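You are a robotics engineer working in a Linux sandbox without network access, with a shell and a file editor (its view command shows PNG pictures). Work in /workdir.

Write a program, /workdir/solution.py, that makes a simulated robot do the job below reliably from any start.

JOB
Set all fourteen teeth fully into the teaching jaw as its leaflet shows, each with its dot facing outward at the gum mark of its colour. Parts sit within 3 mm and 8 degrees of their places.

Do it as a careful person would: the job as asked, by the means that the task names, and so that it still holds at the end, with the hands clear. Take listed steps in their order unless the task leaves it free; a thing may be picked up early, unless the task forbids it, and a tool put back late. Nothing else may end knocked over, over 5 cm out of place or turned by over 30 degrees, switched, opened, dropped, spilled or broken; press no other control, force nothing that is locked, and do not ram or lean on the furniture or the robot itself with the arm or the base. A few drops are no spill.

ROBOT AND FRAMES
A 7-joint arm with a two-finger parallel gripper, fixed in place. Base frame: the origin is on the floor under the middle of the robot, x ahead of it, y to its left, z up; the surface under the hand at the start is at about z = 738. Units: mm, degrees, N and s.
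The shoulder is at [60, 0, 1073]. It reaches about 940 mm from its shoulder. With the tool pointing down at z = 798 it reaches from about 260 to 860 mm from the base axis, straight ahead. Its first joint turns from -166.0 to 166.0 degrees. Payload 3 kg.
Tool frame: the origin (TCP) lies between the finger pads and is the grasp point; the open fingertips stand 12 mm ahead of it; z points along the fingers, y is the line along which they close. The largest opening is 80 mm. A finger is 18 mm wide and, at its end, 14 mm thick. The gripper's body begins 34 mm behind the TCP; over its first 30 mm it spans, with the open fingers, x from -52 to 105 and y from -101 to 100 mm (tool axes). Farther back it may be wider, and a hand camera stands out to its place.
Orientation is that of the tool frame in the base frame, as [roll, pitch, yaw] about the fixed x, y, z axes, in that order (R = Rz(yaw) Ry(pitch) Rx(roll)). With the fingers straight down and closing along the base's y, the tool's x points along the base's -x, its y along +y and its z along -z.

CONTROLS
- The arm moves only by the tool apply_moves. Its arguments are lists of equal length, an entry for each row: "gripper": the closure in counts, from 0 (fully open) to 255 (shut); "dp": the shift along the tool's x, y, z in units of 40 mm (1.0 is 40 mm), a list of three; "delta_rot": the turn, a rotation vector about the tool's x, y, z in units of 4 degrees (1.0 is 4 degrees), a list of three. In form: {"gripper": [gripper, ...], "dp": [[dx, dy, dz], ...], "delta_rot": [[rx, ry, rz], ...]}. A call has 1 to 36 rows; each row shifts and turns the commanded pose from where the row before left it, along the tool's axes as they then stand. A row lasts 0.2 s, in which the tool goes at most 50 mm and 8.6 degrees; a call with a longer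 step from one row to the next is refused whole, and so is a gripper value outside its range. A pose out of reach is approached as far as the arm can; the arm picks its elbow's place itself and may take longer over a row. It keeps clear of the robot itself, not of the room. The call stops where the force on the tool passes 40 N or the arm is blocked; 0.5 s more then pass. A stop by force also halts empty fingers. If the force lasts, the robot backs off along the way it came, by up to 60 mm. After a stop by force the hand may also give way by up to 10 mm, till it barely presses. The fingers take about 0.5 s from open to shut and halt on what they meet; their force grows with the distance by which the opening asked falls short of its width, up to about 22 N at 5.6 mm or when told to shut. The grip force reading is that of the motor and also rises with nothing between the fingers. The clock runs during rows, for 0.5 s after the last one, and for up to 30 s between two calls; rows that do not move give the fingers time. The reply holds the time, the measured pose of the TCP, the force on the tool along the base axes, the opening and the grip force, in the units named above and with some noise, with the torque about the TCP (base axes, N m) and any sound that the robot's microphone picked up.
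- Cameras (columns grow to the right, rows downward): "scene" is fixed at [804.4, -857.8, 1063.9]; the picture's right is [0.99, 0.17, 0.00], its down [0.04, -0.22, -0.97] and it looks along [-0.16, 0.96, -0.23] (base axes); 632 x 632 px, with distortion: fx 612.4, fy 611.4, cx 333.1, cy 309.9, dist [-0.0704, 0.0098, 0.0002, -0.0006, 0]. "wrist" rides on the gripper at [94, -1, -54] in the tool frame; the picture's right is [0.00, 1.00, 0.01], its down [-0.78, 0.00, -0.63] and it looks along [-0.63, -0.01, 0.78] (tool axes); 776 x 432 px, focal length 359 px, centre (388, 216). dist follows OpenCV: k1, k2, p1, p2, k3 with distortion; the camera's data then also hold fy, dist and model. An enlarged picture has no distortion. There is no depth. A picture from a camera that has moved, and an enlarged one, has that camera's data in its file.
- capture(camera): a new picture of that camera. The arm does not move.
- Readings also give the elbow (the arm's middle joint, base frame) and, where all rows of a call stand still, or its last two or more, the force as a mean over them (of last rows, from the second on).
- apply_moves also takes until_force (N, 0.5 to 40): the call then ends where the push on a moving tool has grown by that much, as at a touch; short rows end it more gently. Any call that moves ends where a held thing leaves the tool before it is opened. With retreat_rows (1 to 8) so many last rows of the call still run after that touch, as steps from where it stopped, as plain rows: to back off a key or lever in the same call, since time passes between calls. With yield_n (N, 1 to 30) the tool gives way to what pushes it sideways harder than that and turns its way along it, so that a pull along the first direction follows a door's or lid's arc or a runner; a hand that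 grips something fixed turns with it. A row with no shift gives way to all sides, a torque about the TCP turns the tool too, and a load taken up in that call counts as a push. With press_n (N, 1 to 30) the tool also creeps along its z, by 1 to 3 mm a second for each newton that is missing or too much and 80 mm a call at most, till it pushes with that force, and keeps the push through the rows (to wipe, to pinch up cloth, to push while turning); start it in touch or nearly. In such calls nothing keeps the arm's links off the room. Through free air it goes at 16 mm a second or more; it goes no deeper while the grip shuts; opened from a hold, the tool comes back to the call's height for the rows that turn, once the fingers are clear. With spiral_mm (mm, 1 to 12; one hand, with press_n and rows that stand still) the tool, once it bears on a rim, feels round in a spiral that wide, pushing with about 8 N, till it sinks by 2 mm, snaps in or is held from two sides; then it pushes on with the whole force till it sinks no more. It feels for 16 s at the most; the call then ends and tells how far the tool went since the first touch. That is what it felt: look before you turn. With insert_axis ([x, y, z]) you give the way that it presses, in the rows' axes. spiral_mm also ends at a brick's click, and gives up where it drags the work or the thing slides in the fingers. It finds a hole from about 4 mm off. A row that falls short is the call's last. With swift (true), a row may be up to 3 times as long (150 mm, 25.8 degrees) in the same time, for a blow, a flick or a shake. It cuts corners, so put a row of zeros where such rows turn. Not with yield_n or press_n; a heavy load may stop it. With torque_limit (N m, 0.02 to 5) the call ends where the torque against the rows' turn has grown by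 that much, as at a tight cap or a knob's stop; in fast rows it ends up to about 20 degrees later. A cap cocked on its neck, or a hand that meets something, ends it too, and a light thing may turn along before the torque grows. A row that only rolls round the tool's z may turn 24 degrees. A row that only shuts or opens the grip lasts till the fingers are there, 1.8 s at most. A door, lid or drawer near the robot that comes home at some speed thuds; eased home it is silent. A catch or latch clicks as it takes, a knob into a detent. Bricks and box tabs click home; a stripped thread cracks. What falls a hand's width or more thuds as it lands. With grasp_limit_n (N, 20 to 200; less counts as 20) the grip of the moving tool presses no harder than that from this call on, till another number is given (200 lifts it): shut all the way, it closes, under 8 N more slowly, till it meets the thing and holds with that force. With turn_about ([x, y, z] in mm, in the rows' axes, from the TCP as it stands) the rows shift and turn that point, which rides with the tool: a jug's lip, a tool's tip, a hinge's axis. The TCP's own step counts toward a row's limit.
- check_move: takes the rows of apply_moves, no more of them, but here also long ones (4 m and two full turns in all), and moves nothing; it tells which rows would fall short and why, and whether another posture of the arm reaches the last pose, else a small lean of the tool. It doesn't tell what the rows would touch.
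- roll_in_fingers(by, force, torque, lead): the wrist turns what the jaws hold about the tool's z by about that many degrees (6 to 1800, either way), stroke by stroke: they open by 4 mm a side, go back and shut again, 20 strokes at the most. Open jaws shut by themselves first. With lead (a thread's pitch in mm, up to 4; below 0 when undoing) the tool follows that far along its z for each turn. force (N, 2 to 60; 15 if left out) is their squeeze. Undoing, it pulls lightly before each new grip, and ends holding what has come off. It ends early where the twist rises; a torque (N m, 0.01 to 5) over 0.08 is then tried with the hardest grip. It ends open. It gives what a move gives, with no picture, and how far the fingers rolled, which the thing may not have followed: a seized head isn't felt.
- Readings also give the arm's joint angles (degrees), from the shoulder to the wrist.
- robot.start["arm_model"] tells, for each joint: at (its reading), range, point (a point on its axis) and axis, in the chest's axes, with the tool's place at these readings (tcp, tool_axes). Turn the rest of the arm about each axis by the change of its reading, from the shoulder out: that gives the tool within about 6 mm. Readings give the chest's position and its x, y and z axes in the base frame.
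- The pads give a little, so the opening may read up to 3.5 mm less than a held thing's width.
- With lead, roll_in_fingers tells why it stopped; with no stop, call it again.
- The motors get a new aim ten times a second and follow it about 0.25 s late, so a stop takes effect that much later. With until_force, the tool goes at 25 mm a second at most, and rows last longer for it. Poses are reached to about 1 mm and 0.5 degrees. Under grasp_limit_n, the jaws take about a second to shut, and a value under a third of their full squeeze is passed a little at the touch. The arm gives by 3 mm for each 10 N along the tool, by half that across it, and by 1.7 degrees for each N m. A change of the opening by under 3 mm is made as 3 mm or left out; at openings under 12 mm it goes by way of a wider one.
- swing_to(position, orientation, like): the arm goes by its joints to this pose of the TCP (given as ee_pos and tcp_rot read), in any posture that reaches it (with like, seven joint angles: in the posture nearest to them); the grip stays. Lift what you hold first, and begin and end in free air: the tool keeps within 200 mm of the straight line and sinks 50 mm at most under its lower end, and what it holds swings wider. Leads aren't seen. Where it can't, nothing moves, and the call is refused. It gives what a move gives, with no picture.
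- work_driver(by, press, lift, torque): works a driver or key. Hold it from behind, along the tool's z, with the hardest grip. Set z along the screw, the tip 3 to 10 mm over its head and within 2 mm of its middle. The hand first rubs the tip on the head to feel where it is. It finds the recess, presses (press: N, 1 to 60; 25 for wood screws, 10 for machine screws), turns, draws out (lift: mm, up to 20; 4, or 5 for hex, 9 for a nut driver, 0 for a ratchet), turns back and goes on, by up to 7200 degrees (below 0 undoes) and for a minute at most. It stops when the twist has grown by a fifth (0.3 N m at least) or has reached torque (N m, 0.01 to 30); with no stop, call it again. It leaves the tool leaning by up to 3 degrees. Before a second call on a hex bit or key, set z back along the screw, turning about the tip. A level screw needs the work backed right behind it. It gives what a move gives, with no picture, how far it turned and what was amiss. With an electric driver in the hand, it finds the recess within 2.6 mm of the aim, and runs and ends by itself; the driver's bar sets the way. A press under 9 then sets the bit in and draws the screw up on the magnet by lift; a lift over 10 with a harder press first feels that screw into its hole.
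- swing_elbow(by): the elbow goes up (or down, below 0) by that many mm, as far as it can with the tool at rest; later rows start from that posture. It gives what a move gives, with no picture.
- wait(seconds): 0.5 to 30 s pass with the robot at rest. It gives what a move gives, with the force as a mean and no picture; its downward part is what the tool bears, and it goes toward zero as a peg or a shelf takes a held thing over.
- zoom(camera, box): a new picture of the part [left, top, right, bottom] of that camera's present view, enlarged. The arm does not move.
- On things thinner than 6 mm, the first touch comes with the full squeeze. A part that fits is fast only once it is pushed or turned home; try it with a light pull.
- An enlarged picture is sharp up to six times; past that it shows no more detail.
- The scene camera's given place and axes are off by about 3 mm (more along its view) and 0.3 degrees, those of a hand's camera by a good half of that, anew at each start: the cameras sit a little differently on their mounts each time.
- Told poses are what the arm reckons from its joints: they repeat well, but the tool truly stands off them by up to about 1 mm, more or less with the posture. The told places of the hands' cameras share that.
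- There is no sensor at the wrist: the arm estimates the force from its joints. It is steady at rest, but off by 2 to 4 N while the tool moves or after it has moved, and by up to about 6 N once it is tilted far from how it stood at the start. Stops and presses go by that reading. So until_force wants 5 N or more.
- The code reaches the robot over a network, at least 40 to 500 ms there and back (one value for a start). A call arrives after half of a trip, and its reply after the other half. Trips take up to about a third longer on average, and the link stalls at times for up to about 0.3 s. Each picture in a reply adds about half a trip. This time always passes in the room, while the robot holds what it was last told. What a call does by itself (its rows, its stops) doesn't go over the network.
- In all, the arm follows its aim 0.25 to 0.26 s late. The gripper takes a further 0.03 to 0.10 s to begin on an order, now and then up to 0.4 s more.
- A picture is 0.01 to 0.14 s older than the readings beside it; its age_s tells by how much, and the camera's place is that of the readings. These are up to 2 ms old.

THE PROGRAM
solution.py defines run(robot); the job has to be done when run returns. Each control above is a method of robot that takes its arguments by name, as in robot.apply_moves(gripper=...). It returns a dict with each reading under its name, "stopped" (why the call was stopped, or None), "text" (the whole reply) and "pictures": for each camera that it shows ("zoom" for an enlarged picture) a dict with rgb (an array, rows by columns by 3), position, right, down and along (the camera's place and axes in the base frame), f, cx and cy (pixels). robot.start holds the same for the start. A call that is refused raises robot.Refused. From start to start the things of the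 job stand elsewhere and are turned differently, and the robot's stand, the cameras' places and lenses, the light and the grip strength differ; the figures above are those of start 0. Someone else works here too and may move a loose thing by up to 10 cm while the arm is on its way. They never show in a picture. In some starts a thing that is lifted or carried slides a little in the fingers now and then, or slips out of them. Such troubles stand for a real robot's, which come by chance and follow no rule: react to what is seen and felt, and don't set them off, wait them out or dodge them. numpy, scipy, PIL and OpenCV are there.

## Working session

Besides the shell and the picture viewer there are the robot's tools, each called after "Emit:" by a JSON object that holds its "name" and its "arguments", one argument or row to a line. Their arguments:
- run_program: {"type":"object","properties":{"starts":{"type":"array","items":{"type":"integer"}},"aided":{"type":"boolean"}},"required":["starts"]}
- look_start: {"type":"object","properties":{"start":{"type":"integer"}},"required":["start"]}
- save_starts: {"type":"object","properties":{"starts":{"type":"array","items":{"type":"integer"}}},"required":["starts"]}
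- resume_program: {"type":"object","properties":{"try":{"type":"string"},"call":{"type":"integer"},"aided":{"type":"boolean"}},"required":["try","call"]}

Start 0 reads:
clock: 0.0
ee_pos: [392.2, 399.8, 982.7]
tcp_rot: [180.0, 0.0, -180.0]
wrist_force: [0.0, 0.0, 0.0]
ft_torque: [0.0, 0.0, 0.0]
finger_gap: 80.0
finger_force: 0.0
joint angles: [49.5, 1.7, 0.8, 130.5, 0.0, 47.8, 50.3]
elbow: [119.0, 70.1, 1385.8]
chest position: [-0.0, -0.1, 1073.0]
chest axes: [[1.0, 0.0, 0.0], [0.0, 1.0, 0.0], [0.0, 0.0, 1.0]]
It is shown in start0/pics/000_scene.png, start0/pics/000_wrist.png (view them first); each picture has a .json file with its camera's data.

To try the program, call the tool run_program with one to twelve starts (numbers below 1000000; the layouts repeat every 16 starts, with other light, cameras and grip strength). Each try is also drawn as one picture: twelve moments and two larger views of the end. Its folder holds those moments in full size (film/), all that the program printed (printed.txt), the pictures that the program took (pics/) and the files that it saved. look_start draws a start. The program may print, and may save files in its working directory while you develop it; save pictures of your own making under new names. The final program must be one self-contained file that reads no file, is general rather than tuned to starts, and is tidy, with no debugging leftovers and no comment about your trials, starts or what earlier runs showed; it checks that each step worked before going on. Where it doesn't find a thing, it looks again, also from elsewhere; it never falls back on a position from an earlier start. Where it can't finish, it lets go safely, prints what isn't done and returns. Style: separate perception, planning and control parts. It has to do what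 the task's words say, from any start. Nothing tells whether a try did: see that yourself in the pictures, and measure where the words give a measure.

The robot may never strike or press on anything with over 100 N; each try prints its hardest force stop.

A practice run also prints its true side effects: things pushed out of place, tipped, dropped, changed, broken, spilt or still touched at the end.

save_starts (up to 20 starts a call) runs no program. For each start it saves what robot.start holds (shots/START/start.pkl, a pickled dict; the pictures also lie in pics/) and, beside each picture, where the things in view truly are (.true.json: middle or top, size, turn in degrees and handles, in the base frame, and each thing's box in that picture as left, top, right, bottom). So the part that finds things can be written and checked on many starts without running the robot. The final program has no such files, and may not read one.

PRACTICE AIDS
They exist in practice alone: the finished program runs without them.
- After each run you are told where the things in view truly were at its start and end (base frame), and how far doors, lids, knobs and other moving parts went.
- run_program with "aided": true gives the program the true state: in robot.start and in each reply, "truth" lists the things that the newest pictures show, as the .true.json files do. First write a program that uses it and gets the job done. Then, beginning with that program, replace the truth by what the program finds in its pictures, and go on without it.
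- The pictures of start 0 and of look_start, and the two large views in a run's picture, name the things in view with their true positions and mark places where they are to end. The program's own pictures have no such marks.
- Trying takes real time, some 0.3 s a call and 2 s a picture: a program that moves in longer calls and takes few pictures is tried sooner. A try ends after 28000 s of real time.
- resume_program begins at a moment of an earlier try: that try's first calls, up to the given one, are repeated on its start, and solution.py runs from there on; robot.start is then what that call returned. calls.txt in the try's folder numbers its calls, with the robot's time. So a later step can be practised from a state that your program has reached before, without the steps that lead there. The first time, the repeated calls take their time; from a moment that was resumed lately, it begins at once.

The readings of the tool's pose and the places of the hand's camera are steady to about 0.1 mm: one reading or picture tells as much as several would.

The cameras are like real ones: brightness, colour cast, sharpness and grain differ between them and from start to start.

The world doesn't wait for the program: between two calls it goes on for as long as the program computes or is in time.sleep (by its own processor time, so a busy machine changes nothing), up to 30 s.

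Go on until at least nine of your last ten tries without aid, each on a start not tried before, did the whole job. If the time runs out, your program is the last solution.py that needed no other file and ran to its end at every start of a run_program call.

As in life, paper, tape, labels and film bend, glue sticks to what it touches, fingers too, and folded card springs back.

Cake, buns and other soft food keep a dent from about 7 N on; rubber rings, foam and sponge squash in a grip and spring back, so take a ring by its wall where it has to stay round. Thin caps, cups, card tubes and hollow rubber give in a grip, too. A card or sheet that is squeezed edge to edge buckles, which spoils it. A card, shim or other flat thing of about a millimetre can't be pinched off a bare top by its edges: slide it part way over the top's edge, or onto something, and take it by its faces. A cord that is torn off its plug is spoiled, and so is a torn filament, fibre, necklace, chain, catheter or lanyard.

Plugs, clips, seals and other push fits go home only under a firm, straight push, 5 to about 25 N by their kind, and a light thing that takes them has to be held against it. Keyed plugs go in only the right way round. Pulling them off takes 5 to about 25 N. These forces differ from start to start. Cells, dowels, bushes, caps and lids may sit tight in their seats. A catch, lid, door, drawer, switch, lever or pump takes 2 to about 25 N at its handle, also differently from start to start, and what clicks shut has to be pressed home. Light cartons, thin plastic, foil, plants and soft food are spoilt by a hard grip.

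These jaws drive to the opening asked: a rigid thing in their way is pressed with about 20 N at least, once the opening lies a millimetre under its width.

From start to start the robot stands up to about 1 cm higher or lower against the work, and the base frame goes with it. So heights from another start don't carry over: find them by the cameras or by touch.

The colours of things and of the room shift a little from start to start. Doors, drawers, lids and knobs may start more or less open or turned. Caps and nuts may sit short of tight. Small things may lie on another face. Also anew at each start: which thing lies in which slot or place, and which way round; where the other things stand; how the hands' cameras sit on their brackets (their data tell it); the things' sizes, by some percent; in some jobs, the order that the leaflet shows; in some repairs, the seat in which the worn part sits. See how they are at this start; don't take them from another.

```bash
cd /workdir && ls -laR . | head -50 && cat start0/pics/*.json && nproc && free -g && python3 -c "import cv2, numpy, scipy; print(cv2.__version__, numpy.__version__, scipy.__version__)"
```

```text
.:
total 16
drwxr-xr-x  4 agent agent 4096 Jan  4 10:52 .
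drwxr-xr-x 22 root  root  4096 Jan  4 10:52 ..
drwxr-xr-x  2 agent agent 4096 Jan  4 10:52 pics
drwxr-xr-x  3 agent agent 4096 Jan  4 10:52 start0

./pics:
total 8
drwxr-xr-x 2 agent agent 4096 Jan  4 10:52 .
drwxr-xr-x 4 agent agent 4096 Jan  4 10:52 ..

./start0:
total 12
drwxr-xr-x 3 agent agent 4096 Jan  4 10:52 .
drwxr-xr-x 4 agent agent 4096 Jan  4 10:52 ..
drwxr-xr-x 2 agent agent 4096 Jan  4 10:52 pics

./start0/pics:
total 952
drwxr-xr-x 2 agent agent   4096 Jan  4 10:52 .
drwxr-xr-x 3 agent agent   4096 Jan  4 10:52 ..
-rw-r--r-- 1 agent agent    274 Jan  1  1970 000_scene.json
-rw-r--r-- 1 agent agent 540551 Jan  1  1970 000_scene.png
-rw-r--r-- 1 agent agent    193 Jan  1  1970 000_wrist.json
-rw-r--r-- 1 agent agent 417635 Jan  1  1970 000_wrist.png
{"position": [804.4, -857.8, 1063.9], "right": [0.986, 0.1666, 0.0], "down": [0.0378, -0.2239, -0.9739], "along": [-0.1623, 0.9603, -0.2271], "f": 612.4, "cx": 333.1, "cy": 309.9, "fy": 611.4, "dist": [-0.0704, 0.0098, 0.0002, -0.0006, 0], "model": "radial", "age_s": 0.124}{"position": [298.4, 397.0, 1037.2], "right": [0.0024, 1.0, -0.0061], "down": [0.7762, 0.002, 0.6306], "along": [0.6306, -0.0063, -0.7762], "f": 359.1, "cx": 388.0, "cy": 216.0, "age_s": 0.109}2
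               total        used        free      shared  buff/cache   available
Mem:               3           0           3           0           0           3
Swap:              0           0           0
4.12.0 2.3.5 1.16.1
```

View /workdir/start0/pics/000_scene.png

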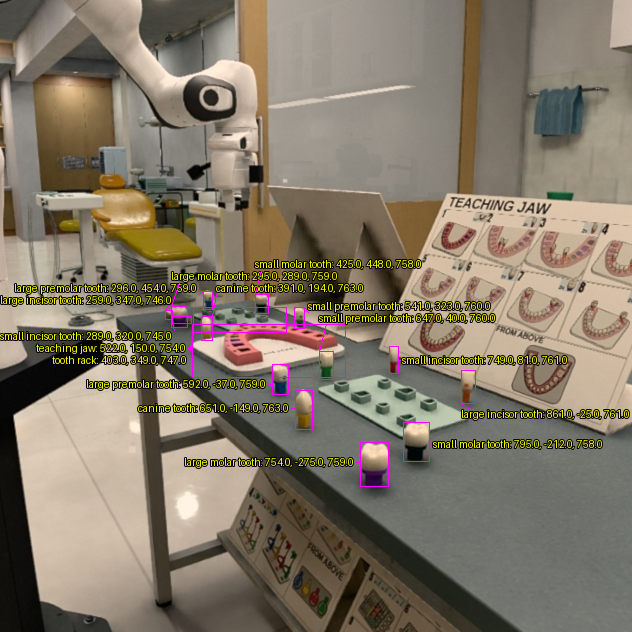

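View /workdir/start0/pics/000_wrist.png

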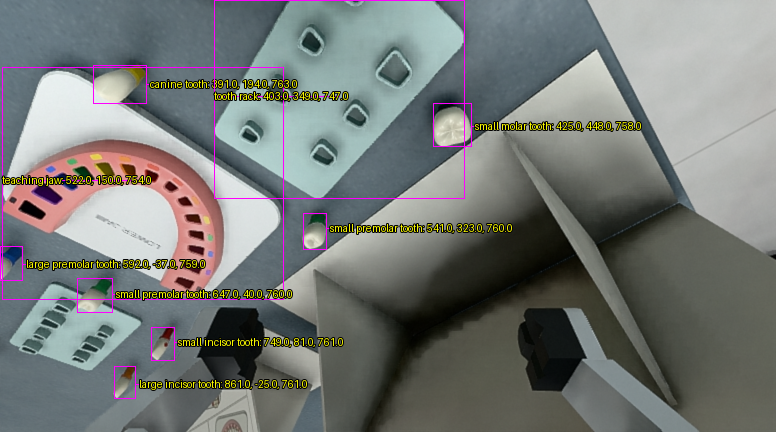

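Emit:
{"name": "save_starts", "arguments": {
  "starts": [0,1,2,3,4,5,6,7,8,9,10,11,12,13,14,15]
}}

```text
shots/0: start.pkl, pics/000_scene.true.json, pics/000_wrist.true.json
shots/1: start.pkl, pics/000_scene.true.json, pics/000_wrist.true.json
shots/2: start.pkl, pics/000_scene.true.json, pics/000_wrist.true.json
shots/3: start.pkl, pics/000_scene.true.json, pics/000_wrist.true.json
shots/4: start.pkl, pics/000_scene.true.json, pics/000_wrist.true.json
shots/5: start.pkl, pics/000_scene.true.json, pics/000_wrist.true.json
shots/6: start.pkl, pics/000_scene.true.json, pics/000_wrist.true.json
shots/7: start.pkl, pics/000_scene.true.json, pics/000_wrist.true.json
shots/8: start.pkl, pics/000_scene.true.json, pics/000_wrist.true.json
shots/9: start.pkl, pics/000_scene.true.json, pics/000_wrist.true.json
shots/10: start.pkl, pics/000_scene.true.json, pics/000_wrist.true.json
shots/11: start.pkl, pics/000_scene.true.json, pics/000_wrist.true.json
shots/12: start.pkl, pics/000_scene.true.json, pics/000_wrist.true.json
shots/13: start.pkl, pics/000_scene.true.json, pics/000_wrist.true.json
shots/14: start.pkl, pics/000_scene.true.json, pics/000_wrist.true.json
shots/15: start.pkl, pics/000_scene.true.json, pics/000_wrist.true.json
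```

```bash
cd /workdir && ls -la shots/0 shots/0/pics && cat shots/0/pics/000_scene.true.json && python3 -c "
import pickle
s=pickle.load(open('shots/0/start.pkl','rb'))
for k,v in s.items():
    if k=='pictures':
        for c,p in v.items(): print(c,{a:(b if a!='rgb' else b.shape) for a,b in p.items()})
    else: print(k,v)
"
```

```text
shots/0:
total 2168
drwxr-xr-x  3 agent agent    4096 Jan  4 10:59 .
drwxr-xr-x 18 agent agent    4096 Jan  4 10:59 ..
drwxr-xr-x  2 agent agent    4096 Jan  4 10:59 pics
-rw-r--r--  1 agent agent 2206749 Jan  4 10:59 start.pkl

shots/0/pics:
total 952
drwxr-xr-x 2 agent agent   4096 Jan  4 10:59 .
drwxr-xr-x 3 agent agent   4096 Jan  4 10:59 ..
-rw-r--r-- 1 agent agent    274 Jan  1  1970 000_scene.json
-rw-r--r-- 1 agent agent 528321 Jan  1  1970 000_scene.png
-rw-r--r-- 1 agent agent   2845 Jan  1  1970 000_scene.true.json
-rw-r--r-- 1 agent agent    193 Jan  1  1970 000_wrist.json
-rw-r--r-- 1 agent agent 420255 Jan  1  1970 000_wrist.png
-rw-r--r-- 1 agent agent   2631 Jan  1  1970 000_wrist.true.json
{"time_s": 0.0, "things": [{"name": "teaching jaw", "centre": [522.0, 150.0, 754.0], "size": [220.0, 198.0, 32.0], "yaw": -134.0, "tilt": 0, "foot_top_z": [738.0, 770.0], "box": [192, 324, 345, 377]}, {"name": "small incisor tooth", "centre": [289.0, 320.0, 745.0], "size": [15.0, 16.0, 45.0], "yaw": -79.0, "tilt": 86, "foot_top_z": [735.0, 755.0], "box": [172, 316, 191, 323]}, {"name": "small incisor tooth", "centre": [749.0, 81.0, 761.0], "size": [15.0, 16.0, 45.0], "yaw": -168.0, "tilt": 0, "foot_top_z": [738.0, 783.0], "box": [389, 346, 398, 373]}, {"name": "large incisor tooth", "centre": [861.0, -25.0, 761.0], "size": [17.0, 17.0, 46.0], "yaw": -11.0, "tilt": 0, "foot_top_z": [738.0, 784.0], "box": [461, 370, 475, 403]}, {"name":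 "large incisor tooth", "centre": [259.0, 347.0, 746.0], "size": [17.0, 17.0, 46.0], "yaw": -18.0, "tilt": 86, "foot_top_z": [736.0, 756.0], "box": [165, 310, 172, 319]}, {"name": "canine tooth", "centre": [391.0, 194.0, 763.0], "size": [19.0, 21.0, 49.0], "yaw": 26.0, "tilt": 0, "foot_top_z": [738.0, 788.0], "box": [201, 316, 212, 340]}, {"name": "canine tooth", "centre": [651.0, -149.0, 763.0], "size": [19.0, 21.0, 49.0], "yaw": 73.0, "tilt": 0, "foot_top_z": [738.0, 788.0], "box": [295, 390, 312, 429]}, {"name": "small premolar tooth", "centre": [647.0, 40.0, 760.0], "size": [19.0, 21.0, 43.0], "yaw": -51.0, "tilt": 0, "foot_top_z": [738.0, 782.0], "box": [319, 351, 333, 379]}, {"name": "small premolar tooth", "centre": [541.0, 323.0, 760.0], "size": [19.0, 21.0, 43.0], "yaw": 29.0, "tilt": 0, "foot_top_z": [738.0, 782.0], "box": [294, 307, 304, 328]}, {"name": "large premolar tooth", "centre": [296.0, 454.0, 759.0], "size": [21.0, 24.0, 42.0], "yaw": 43.0, "tilt": 0, "foot_top_z": [738.0, 780.0], "box": [203, 291, 212, 309]}, {"name": "large premolar tooth", "centre": [592.0, -37.0, 759.0], "size": [21.0, 24.0, 42.0], "yaw": 49.0, "tilt": 0, "foot_top_z": [738.0, 780.0], "box": [272, 364, 288, 394]}, {"name": "large molar tooth", "centre": [295.0, 289.0, 759.0], "size": [32.0, 29.0, 40.0], "yaw": 156.0, "tilt": 0, "foot_top_z": [739.0, 779.0], "box": [171, 306, 187, 327]}, {"name": "large molar tooth", "centre": [754.0, -275.0, 759.0], "size": [32.0, 29.0, 40.0], "yaw": -87.0, "tilt": 0, "foot_top_z": [739.0, 779.0], "box": [360, 442, 388, 486]}, {"name": "small molar tooth", "centre": [795.0, -212.0, 758.0], "size": [29.0, 28.0, 39.0], "yaw": -96.0, "tilt": 0, "foot_top_z": [739.0, 778.0], "box": [403, 422, 429, 461]}, {"name": "small molar tooth", "centre": [425.0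, 448.0, 758.0], "size": [29.0, 28.0, 39.0], "yaw": 105.0, "tilt": 0, "foot_top_z": [739.0, 778.0], "box": [255, 294, 268, 313]}, {"name": "tooth rack", "centre": [403.0, 349.0, 747.0], "size": [201.0, 116.0, 17.0], "yaw": -41.0, "tilt": 0, "foot_top_z": [739.0, 755.0], "box": [193, 307, 286, 332]}]}stopped None
text clock: 0.0
ee_pos: [392.2, 399.8, 982.7]
tcp_rot: [180.0, 0.0, -180.0]
wrist_force: [0.0, 0.0, 0.0]
ft_torque: [0.0, 0.0, 0.0]
finger_gap: 80.0
finger_force: 0.0
joint angles: [49.5, 1.7, 0.8, 130.5, 0.0, 47.8, 50.3]
elbow: [119.0, 70.1, 1385.8]
chest position: [-0.0, -0.1, 1073.0]
chest axes: [[1.0, 0.0, 0.0], [0.0, 1.0, 0.0], [0.0, 0.0, 1.0]]
clock 0.0
ee_pos [392.2, 399.8, 982.7]
tcp_rot [180.0, 0.0, -180.0]
wrist_force [0.0, 0.0, 0.0]
ft_torque [0.0, 0.0, 0.0]
finger_gap 80.0
finger_force 0.0
joint angles [49.5, 1.7, 0.8, 130.5, 0.0, 47.8, 50.3]
elbow [119.0, 70.1, 1385.8]
chest position [-0.0, -0.1, 1073.0]
chest axes [[1.0, 0.0, 0.0], [0.0, 1.0, 0.0], [0.0, 0.0, 1.0]]
scene {'position': array([ 804.4, -857.8, 1063.9]), 'right': array([0.986 , 0.1666, 0.    ]), 'down': array([ 0.0378, -0.2239, -0.9739]), 'along': array([-0.1623,  0.9603, -0.2271]), 'f': 612.4, 'cx': 333.1, 'cy': 309.9, 'fy': 611.4, 'dist': array([-0.0704,  0.0098,  0.0002, -0.0006,  0.    ]), 'model': 'radial', 'age_s': 0.124, 'rgb': (632, 632, 3)}
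wrist {'position': array([ 298.4,  397. , 1037.2]), 'right': array([ 0.0024,  1.    , -0.0061]), 'down': array([0.7762, 0.002 , 0.6306]), 'along': array([ 0.6306, -0.0063, -0.7762]), 'f': 359.1, 'cx': 388.0, 'cy': 216.0, 'age_s': 0.109, 'rgb': (432, 776, 3)}
arm_model {'at': [49.47, 1.67, 0.8, 130.52, -0.04, 47.81, 50.28], 'range': [[-164.0, 164.0], [-99.0, 99.0], [-164.0, 164.0], [6.0, 174.0], [-164.0, 164.0], [-33.0, 179.0], [-209.0, 119.0]], 'point': [[60.0, 0.0, 0.0], [60.0, 0.0, 0.0], [66.0, 7.0, 315.9], [118.7, 70.4, 313.5], [335.9, 331.9, 116.7], [335.9, 331.9, 116.7], [392.2, 399.6, 9.7]], 'axis': [[0.0, 0.0, 1.0], [-0.76, 0.6499, 0.0], [0.0189, 0.0221, 0.9996], [-0.769, 0.6393, 0.0004], [0.4735, 0.57, -0.6715], [-0.7693, 0.6389, -0.0001], [0.0001, 0.0, -1.0]], 'slides': [False, False, False, False, False, False, False], 'tcp': [392.2, 399.6, -90.3], 'tool_axes': [[-1.0, -0.0002, -0.0001], [-0.0002, 1.0, 0.0], [0.0001, 0.0, -1.0]]}
```

```bash
cd /workdir && cat > show_truth.py <<'E'
import json,pickle,sys,numpy as np
for s in map(int,sys.argv[1:]):
    st=pickle.load(open(f'shots/{s}/start.pkl','rb'))
    th={}
    for c in ('scene','wrist'):
        for t in json.load(open(f'shots/{s}/pics/000_{c}.true.json'))['things']:
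            th[(t['name'],tuple(t['centre']))]=t
    print('== start',s,st['ee_pos'],st['tcp_rot'],'scene',st['pictures']['scene']['position'],len(th))
    for k in sorted(th):
        t=th[k]
        print('  %-22s'%t['name'],t['centre'],t['size'],t['yaw'],t['tilt'],t['foot_top_z'],'r=%.0f'%np.hypot(*t['centre'][:2]), {a:b for a,b in t.items() if a not in('name','centre','size','yaw','tilt','foot_top_z','box')} or '')
E
python3 show_truth.py 0 1 2 3
python3 -c "
from PIL import Image
for k in range(2):
    im=Image.new('RGB',(632*3,632*2))
    for i in range(6):
        im.paste(Image.open(f'shots/{k*6+i}/pics/000_scene.png'),(632*(i%3),632*(i//3)))
    im.save(f'pics/sheet{k}.png')
"
```

```text
== start 0 [392.2, 399.8, 982.7] [180.0, 0.0, -180.0] scene [ 804.4 -857.8 1063.9] 16
  canine tooth           [391.0, 194.0, 763.0] [19.0, 21.0, 49.0] 26.0 0 [738.0, 788.0] r=436 
  canine tooth           [651.0, -149.0, 763.0] [19.0, 21.0, 49.0] 73.0 0 [738.0, 788.0] r=668 
  large incisor tooth    [259.0, 347.0, 746.0] [17.0, 17.0, 46.0] -18.0 86 [736.0, 756.0] r=433 
  large incisor tooth    [861.0, -25.0, 761.0] [17.0, 17.0, 46.0] -11.0 0 [738.0, 784.0] r=861 
  large molar tooth      [295.0, 289.0, 759.0] [32.0, 29.0, 40.0] 156.0 0 [739.0, 779.0] r=413 
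  large molar tooth      [754.0, -275.0, 759.0] [32.0, 29.0, 40.0] -87.0 0 [739.0, 779.0] r=803 
  large premolar tooth   [296.0, 454.0, 759.0] [21.0, 24.0, 42.0] 43.0 0 [738.0, 780.0] r=542 
  large premolar tooth   [592.0, -37.0, 759.0] [21.0, 24.0, 42.0] 49.0 0 [738.0, 780.0] r=593 
  small incisor tooth    [289.0, 320.0, 745.0] [15.0, 16.0, 45.0] -79.0 86 [735.0, 755.0] r=431 
  small incisor tooth    [749.0, 81.0, 761.0] [15.0, 16.0, 45.0] -168.0 0 [738.0, 783.0] r=753 
  small molar tooth      [425.0, 448.0, 758.0] [29.0, 28.0, 39.0] 105.0 0 [739.0, 778.0] r=618 
  small molar tooth      [795.0, -212.0, 758.0] [29.0, 28.0, 39.0] -96.0 0 [739.0, 778.0] r=823 
  small premolar tooth   [541.0, 323.0, 760.0] [19.0, 21.0, 43.0] 29.0 0 [738.0, 782.0] r=630 
  small premolar tooth   [647.0, 40.0, 760.0] [19.0, 21.0, 43.0] -51.0 0 [738.0, 782.0] r=648 
  teaching jaw           [522.0, 150.0, 754.0] [220.0, 198.0, 32.0] -134.0 0 [738.0, 770.0] r=543 
  tooth rack             [403.0, 349.0, 747.0] [201.0, 116.0, 17.0] -41.0 0 [739.0, 755.0] r=533 
== start 1 [278.4, 482.5, 1038.1] [180.0, 0.0, -180.0] scene [ 841.3 -549.6 1089.8] 16
  canine tooth           [310.0, 546.0, 769.0] [20.0, 22.0, 51.0] 100.0 0 [744.0, 795.0] r=628 
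  canine tooth           [783.0, 247.0, 769.0] [20.0, 22.0, 51.0] 67.0 0 [744.0, 795.0] r=821 
  large incisor tooth    [288.0, 432.0, 762.0] [17.0, 18.0, 47.0] 92.0 0 [738.0, 785.0] r=519 
  large incisor tooth    [603.0, 146.0, 762.0] [17.0, 18.0, 47.0] -175.0 0 [738.0, 785.0] r=620 
  large molar tooth      [252.0, 649.0, 759.0] [33.0, 30.0, 42.0] 111.0 0 [738.0, 780.0] r=696 
  large molar tooth      [797.0, 298.0, 759.0] [33.0, 30.0, 42.0] 135.0 0 [738.0, 780.0] r=851 
  large premolar tooth   [288.0, 687.0, 760.0] [22.0, 25.0, 43.0] -108.0 0 [738.0, 781.0] r=745 
  large premolar tooth   [427.0, 505.0, 766.0] [22.0, 25.0, 43.0] 172.0 0 [744.0, 787.0] r=661 
  small incisor tooth    [320.0, 380.0, 761.0] [15.0, 17.0, 46.0] -20.0 0 [738.0, 784.0] r=497 
  small incisor tooth    [877.0, 257.0, 761.0] [15.0, 17.0, 46.0] 54.0 0 [738.0, 784.0] r=914 
  small molar tooth      [164.0, 512.0, 758.0] [30.0, 28.0, 40.0] -142.0 0 [738.0, 778.0] r=538 
  small molar tooth      [699.0, 276.0, 764.0] [30.0, 28.0, 40.0] 144.0 0 [744.0, 784.0] r=752 
  small premolar tooth   [705.0, 118.0, 760.0] [20.0, 22.0, 45.0] 107.0 0 [738.0, 783.0] r=715 
  small premolar tooth   [825.0, 221.0, 766.0] [20.0, 22.0, 45.0] -106.0 0 [744.0, 789.0] r=854 
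  teaching jaw           [550.0, 336.0, 754.0] [227.0, 204.0, 33.0] -45.0 0 [738.0, 771.0] r=645 
  tooth rack             [363.0, 537.0, 747.0] [208.0, 119.0, 17.0] -23.0 0 [738.0, 755.0] r=648 
== start 2 [395.6, 281.1, 1060.3] [180.0, 0.0, -180.0] scene [1060.4   27.  1227.8] 16
  canine tooth           [34.0, 382.0, 772.0] [20.0, 22.0, 53.0] 149.0 0 [746.0, 798.0] r=384 
  canine tooth           [449.0, 451.0, 772.0] [20.0, 22.0, 53.0] 164.0 0 [746.0, 798.0] r=636 
  large incisor tooth    [-39.0, 452.0, 755.0] [18.0, 18.0, 49.0] 7.0 88 [741.0, 769.0] r=454 
  large incisor tooth    [550.0, 587.0, 770.0] [18.0, 18.0, 49.0] 136.0 0 [746.0, 794.0] r=804 
  large molar tooth      [-103.0, 399.0, 767.0] [34.0, 31.0, 43.0] -84.0 0 [746.0, 789.0] r=412 
  large molar tooth      [601.0, 399.0, 767.0] [34.0, 31.0, 43.0] 81.0 0 [746.0, 789.0] r=721 
  large premolar tooth   [27.0, 432.0, 768.0] [22.0, 25.0, 45.0] -153.0 0 [746.0, 791.0] r=433 
  large premolar tooth   [425.0, 363.0, 768.0] [22.0, 25.0, 45.0] -62.0 0 [746.0, 791.0] r=559 
  small incisor tooth    [64.0, 644.0, 770.0] [16.0, 17.0, 48.0] -13.0 0 [746.0, 793.0] r=647 
  small incisor tooth    [703.0, 379.0, 770.0] [16.0, 17.0, 48.0] 65.0 0 [746.0, 793.0] r=799 
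  small molar tooth      [83.0, 400.0, 767.0] [31.0, 29.0, 41.0] 69.0 0 [746.0, 787.0] r=409 
  small molar tooth      [451.0, 562.0, 767.0] [31.0, 29.0, 41.0] -166.0 0 [746.0, 787.0] r=721 
  small premolar tooth   [12.0, 642.0, 769.0] [20.0, 23.0, 46.0] 45.0 0 [746.0, 792.0] r=642 
  small premolar tooth   [545.0, 324.0, 769.0] [20.0, 23.0, 46.0] 3.0 0 [746.0, 792.0] r=634 
  teaching jaw           [293.0, 471.0, 763.0] [234.0, 210.0, 34.0] -6.0 0 [746.0, 780.0] r=555 
  tooth rack             [579.0, 490.0, 755.0] [214.0, 123.0, 18.0] -164.0 180 [746.0, 764.0] r=759 
== start 3 [458.9, -95.4, 1020.1] [180.0, 0.0, 180.0] scene [-409.3  550.6 1094.8] 16
  canine tooth           [309.0, 452.0, 767.0] [22.0, 24.0, 57.0] -64.0 0 [739.0, 796.0] r=548 
  canine tooth           [689.0, 307.0, 761.0] [22.0, 24.0, 57.0] 16.0 0 [732.0, 789.0] r=754 
  large incisor tooth    [570.0, 232.0, 765.0] [19.0, 20.0, 53.0] -7.0 0 [739.0, 792.0] r=615 
  large incisor tooth    [702.0, 145.0, 765.0] [19.0, 20.0, 53.0] -86.0 0 [739.0, 792.0] r=717 
  large molar tooth      [231.0, 400.0, 756.0] [36.0, 34.0, 47.0] 104.0 0 [732.0, 779.0] r=462 
  large molar tooth      [826.0, 114.0, 756.0] [36.0, 34.0, 47.0] 57.0 0 [732.0, 779.0] r=834 
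  large premolar tooth   [313.0, 399.0, 743.0] [24.0, 27.0, 48.0] -107.0 84 [726.0, 759.0] r=507 
  large premolar tooth   [822.0, 41.0, 757.0] [24.0, 27.0, 48.0] -45.0 0 [732.0, 781.0] r=823 
  small incisor tooth    [314.0, 648.0, 758.0] [17.0, 19.0, 52.0] 28.0 0 [732.0, 784.0] r=720 
  small incisor tooth    [324.0, 530.0, 765.0] [17.0, 19.0, 52.0] -40.0 0 [739.0, 791.0] r=621 
  small molar tooth      [122.0, 534.0, 755.0] [34.0, 32.0, 45.0] -167.0 0 [732.0, 777.0] r=548 
  small molar tooth      [703.0, 56.0, 761.0] [34.0, 32.0, 45.0] -147.0 0 [739.0, 784.0] r=705 
  small premolar tooth   [281.0, 592.0, 764.0] [22.0, 25.0, 50.0] 4.0 0 [739.0, 789.0] r=655 
  small premolar tooth   [608.0, 58.0, 757.0] [22.0, 25.0, 50.0] -56.0 0 [732.0, 782.0] r=611 
  teaching jaw           [475.0, 362.0, 751.0] [254.0, 228.0, 37.0] -37.0 0 [732.0, 769.0] r=597 
  tooth rack             [664.0, 163.0, 742.0] [233.0, 134.0, 19.0] -50.0 0 [732.0, 752.0] r=684 
```

View /workdir/pics/sheet0.png

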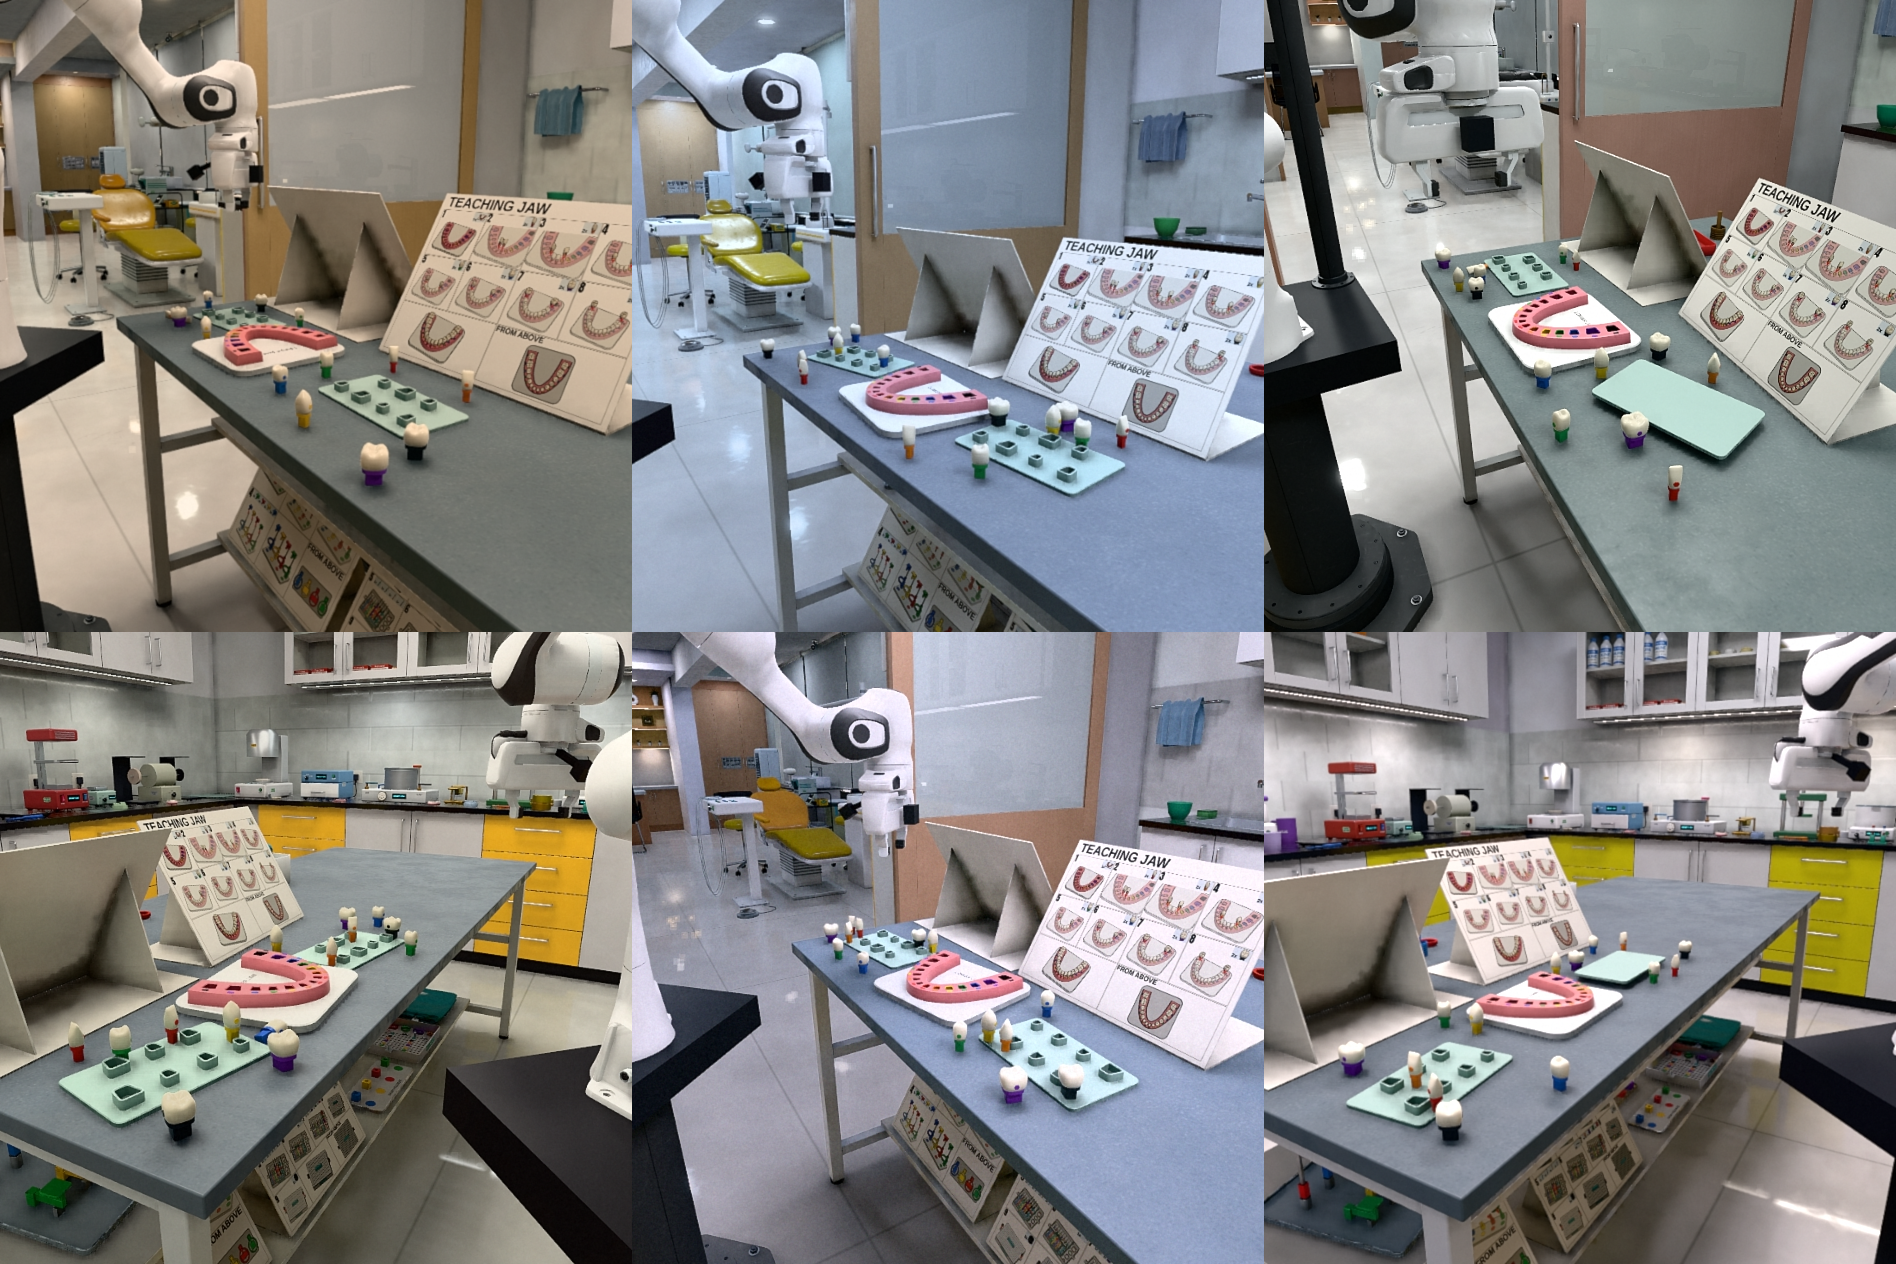

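```bash
cd /workdir && cat > summ.py <<'E'
import json,pickle,sys,numpy as np
import matplotlib
E
python3 -c "import matplotlib" ; python3 -c "import mujoco"; python3 -c "import sklearn"; python3 -c "import torch"; python3 -c "import numba"; which gcc g++ cc; pip list 2>/dev/null | head -40
cat > summ.py <<'E'
import json,pickle,sys,numpy as np
for s in range(16):
    st=pickle.load(open(f'shots/{s}/start.pkl','rb'))
    th={}
    for c in ('scene','wrist'):
        for t in json.load(open(f'shots/{s}/pics/000_{c}.true.json'))['things']:
            th[(t['name'],tuple(t['centre']))]=t
    T=[t for t in th.values() if t['name'].endswith(' tooth')]
    J=[t for t in th.values() if 'jaw' in t['name']][0]
    P=np.array([t['centre'][:2] for t in T]); D=np.linalg.norm(P[:,None]-P[None],axis=2)+np.eye(len(P))*999
    print(s,'ee',st['ee_pos'],'n',len(T),'jaw',J['centre'],J['size'],J['yaw'],'tab',J['foot_top_z'][0],'r %.0f..%.0f'%(np.hypot(*P.T).min(),np.hypot(*P.T).max()),'dmin %.0f'%D.min(), set(t['name'] for t in th.values() if not t['name'].endswith(' tooth')))
    for t in T:
        if t['tilt']>1: print('      ',t['name'],t['centre'],t['yaw'],t['tilt'],t['foot_top_z'],'r=%.0f'%np.hypot(*t['centre'][:2]))
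E
python3 summ.py
```

```text
0 ee [392.2, 399.8, 982.7] n 14 jaw [522.0, 150.0, 754.0] [220.0, 198.0, 32.0] -134.0 tab 738.0 r 413..861 dmin 32 {'teaching jaw', 'tooth rack'}
       small incisor tooth [289.0, 320.0, 745.0] -79.0 86 [735.0, 755.0] r=431
       large incisor tooth [259.0, 347.0, 746.0] -18.0 86 [736.0, 756.0] r=433
1 ee [278.4, 482.5, 1038.1] n 14 jaw [550.0, 336.0, 754.0] [227.0, 204.0, 33.0] -45.0 tab 738.0 r 497..914 dmin 49 {'teaching jaw', 'tooth rack'}
2 ee [395.6, 281.1, 1060.3] n 14 jaw [293.0, 471.0, 763.0] [234.0, 210.0, 34.0] -6.0 tab 746.0 r 384..804 dmin 50 {'teaching jaw', 'tooth rack'}
       large incisor tooth [-39.0, 452.0, 755.0] 7.0 88 [741.0, 769.0] r=454
3 ee [458.9, -95.4, 1020.1] n 14 jaw [475.0, 362.0, 751.0] [254.0, 228.0, 37.0] -37.0 tab 732.0 r 462..834 dmin 53 {'teaching jaw', 'tooth rack'}
       large premolar tooth [313.0, 399.0, 743.0] -107.0 84 [726.0, 759.0] r=507
4 ee [381.6, 409.3, 1006.8] n 14 jaw [526.0, 317.0, 765.0] [245.0, 220.0, 35.0] -32.0 tab 748.0 r 485..761 dmin 39 {'teaching jaw', 'tooth rack'}
5 ee [385.7, 5.3, 1079.5] n 14 jaw [394.0, 523.0, 764.0] [221.0, 199.0, 32.0] -48.0 tab 748.0 r 545..866 dmin 51 {'teaching jaw'}
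6 ee [402.8, 1.2, 1068.5] n 14 jaw [584.0, 356.0, 749.0] [247.0, 222.0, 36.0] -44.0 tab 731.0 r 592..925 dmin 54 {'teaching jaw'}
7 ee [450.4, -122.7, 1070.8] n 14 jaw [566.0, 286.0, 748.0] [249.0, 223.0, 36.0] -35.0 tab 730.0 r 473..933 dmin 45 {'teaching jaw'}
8 ee [428.2, -44.5, 1043.3] n 14 jaw [546.0, 258.0, 761.0] [230.0, 206.0, 33.0] -36.0 tab 745.0 r 501..865 dmin 62 {'teaching jaw'}
9 ee [357.5, -158.0, 1052.2] n 14 jaw [554.0, 239.0, 757.0] [250.0, 224.0, 36.0] -48.0 tab 739.0 r 427..824 dmin 48 {'teaching jaw'}
10 ee [395.7, 111.1, 1055.7] n 14 jaw [594.0, 179.0, 765.0] [251.0, 225.0, 36.0] -53.0 tab 747.0 r 445..943 dmin 31 {'teaching jaw', 'tooth rack'}
       large incisor tooth [941.0, -65.0, 756.0] -115.0 90 [743.0, 769.0] r=943
       large premolar tooth [626.0, -30.0, 757.0] 152.0 84 [741.0, 774.0] r=627
       small molar tooth [730.0, 108.0, 770.0] -13.0 50 [738.0, 801.0] r=738
11 ee [449.7, 160.3, 1003.5] n 14 jaw [525.0, 171.0, 762.0] [230.0, 207.0, 33.0] -40.0 tab 745.0 r 385..813 dmin 25 {'teaching jaw', 'tooth rack'}
12 ee [380.1, 301.6, 1071.7] n 14 jaw [444.0, 302.0, 748.0] [242.0, 218.0, 35.0] -46.0 tab 731.0 r 422..804 dmin 56 {'teaching jaw', 'tooth rack'}
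13 ee [298.4, 416.3, 1005.4] n 14 jaw [549.0, 389.0, 754.0] [221.0, 199.0, 32.0] -48.0 tab 738.0 r 504..873 dmin 51 {'teaching jaw', 'tooth rack'}
14 ee [468.5, 126.0, 1055.0] n 14 jaw [511.0, 285.0, 752.0] [244.0, 219.0, 35.0] -50.0 tab 735.0 r 457..851 dmin 38 {'teaching jaw', 'tooth rack'}
15 ee [433.0, -200.4, 1074.4] n 14 jaw [554.0, 229.0, 752.0] [239.0, 215.0, 34.0] -44.0 tab 735.0 r 417..858 dmin 52 {'teaching jaw'}
       large premolar tooth [466.0, 331.0, 753.0] 63.0 59 [730.0, 777.0] r=572Traceback (most recent call last):
  File "<string>", line 1, in <module>
    import matplotlib
ModuleNotFoundError: No module named 'matplotlib'
Traceback (most recent call last):
  File "<string>", line 1, in <module>
    import sklearn
ModuleNotFoundError: No module named 'sklearn'
Traceback (most recent call last):
  File "<string>", line 1, in <module>
    import torch
ModuleNotFoundError: No module named 'torch'
Traceback (most recent call last):
  File "<string>", line 1, in <module>
    import numba
ModuleNotFoundError: No module named 'numba'
which: no gcc in (/usr/local/sbin:/usr/local/bin:/usr/sbin:/usr/bin:/sbin:/bin)
which: no g++ in (/usr/local/sbin:/usr/local/bin:/usr/sbin:/usr/bin:/sbin:/bin)
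which: no cc in (/usr/local/sbin:/usr/local/bin:/usr/sbin:/usr/bin:/sbin:/bin)
```

View /workdir/pics/sheet1.png

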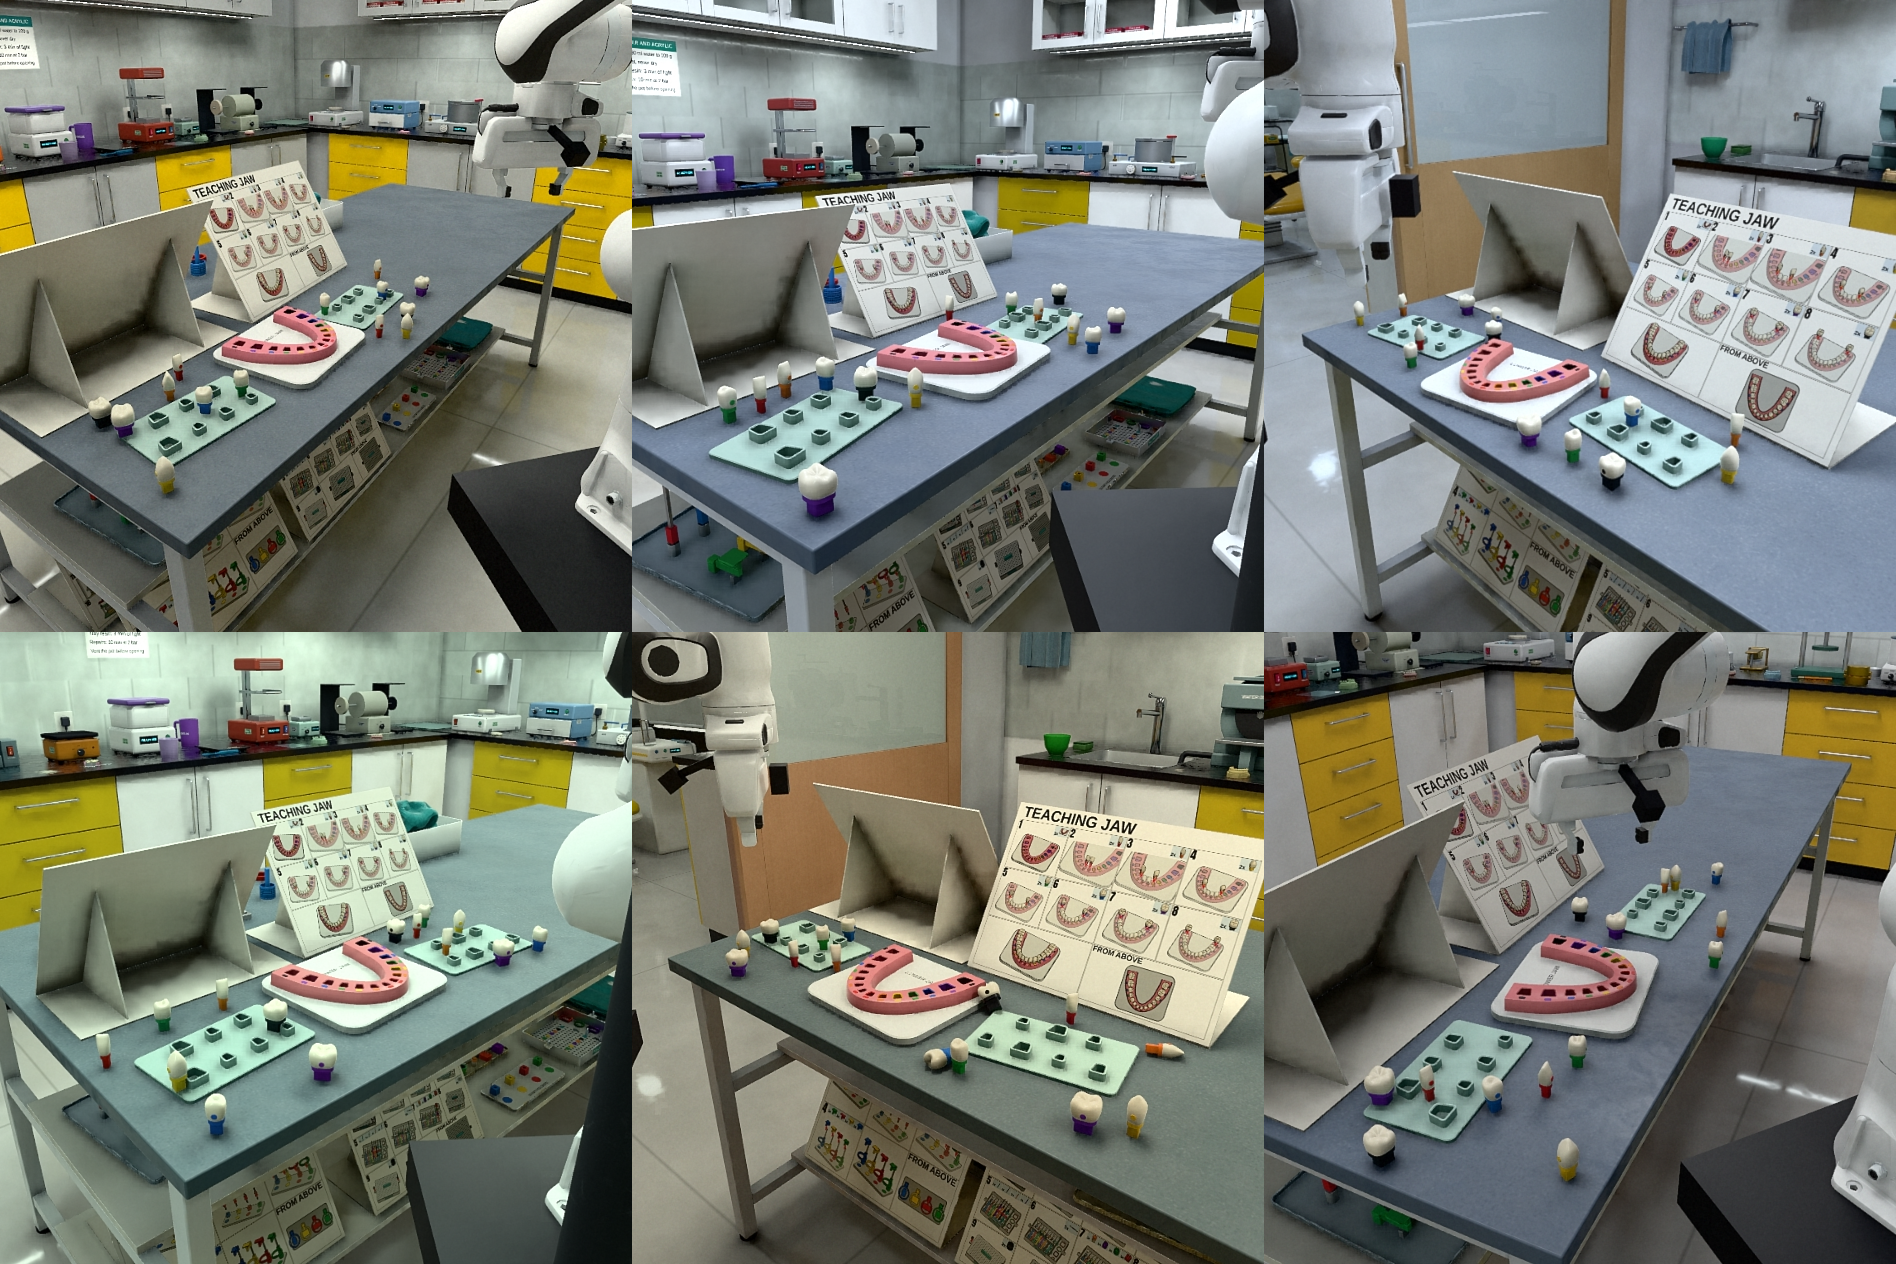

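```bash
cd /workdir && mkdir -p dev && cat > dev/base0.py <<'E'
import numpy as np, pickle, json
from scipy.spatial.transform import Rotation as Rot
def pose(r):
    return np.array(r['ee_pos'],float), Rot.from_euler('xyz',r['tcp_rot'],degrees=True).as_matrix()
def down(yaw):
    # tool x points along heading yaw (deg); camera sits on that side
    c,s=np.cos(np.radians(yaw)),np.sin(np.radians(yaw))
    x=np.array([c,s,0]); z=np.array([0,0,-1.]); return np.stack([x,np.cross(z,x),z],1)
class Arm:
    def __init__(s,robot):
        s.r=robot; s.last=robot.start; s.g=0
    def rows(s,p,R,step=45,ang=8):
        p0,R0=pose(s.last)
        rv=Rot.from_matrix(R0.T@R).as_rotvec()
        n=max(1,int(np.ceil(np.linalg.norm(p-p0)/step)),int(np.ceil(np.degrees(np.linalg.norm(rv))/ang)))
        dp=[];dr=[]
        for i in range(n):
            Ri=R0@Rot.from_rotvec(rv*i/n).as_matrix()
            dp.append((Ri.T@(p-p0)/n/40).tolist()); dr.append((np.degrees(rv)/n/4).tolist())
        return dp,dr
    def go(s,p,R,step=45,ang=8,**k):
        dp,dr=s.rows(np.array(p,float),R,step,ang)
        for i in range(0,len(dp),36):
            s.last=s.r.apply_moves(gripper=[s.g]*len(dp[i:i+36]),dp=dp[i:i+36],delta_rot=dr[i:i+36],**k)
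            if s.last['stopped']: print('STOP',s.last['stopped']); break
        return s.last
    def grip(s,g,**k):
        s.g=g; s.last=s.r.apply_moves(gripper=[g],dp=[[0,0,0]],delta_rot=[[0,0,0]],**k); return s.last
E
cat dev/base0.py > solution.py; cat >> solution.py <<'E'
import time
def run(robot):
    a=Arm(robot)
    print(robot.start['truth'])
    out={}
    t=time.time()
    r=robot.zoom(camera='scene',box=[380,180,632,432]); print(r['text'],r.keys(),{k:(v if k!='rgb' else v.shape) for k,v in r['pictures']['zoom'].items()},time.time()-t)
    r=a.go([392,300,1050],down(180)); print(r['text'],r.keys(),r['pictures'].keys(),time.time()-t)
    R=down(-135)
    r=a.go([560,190,950],R); print(r['text'])
    r=robot.capture(camera='wrist'); print(r['text'],r.get('truth'),time.time()-t)
    r=robot.zoom(camera='wrist',box=[200,0,576,300]); print(r['text'],{k:(v if k!='rgb' else v.shape) for k,v in r['pictures']['zoom'].items()},time.time()-t)
    R=down(-135)@Rot.from_euler('y',30,degrees=True).as_matrix()
    r=a.go([590,220,900],R); print(r['text'])
    r=robot.capture(camera='wrist')
    r=a.go([720,30,950],down(-135)); print(r['text'])
    r=robot.capture(camera='wrist')
    r=robot.zoom(camera='wrist',box=[150,100,650,432])
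    print(robot.check_move(gripper=[0]*2,dp=[[-3,0,0]]*2,delta_rot=[[0,0,0]]*2))
E
```

```text
(no output)
```

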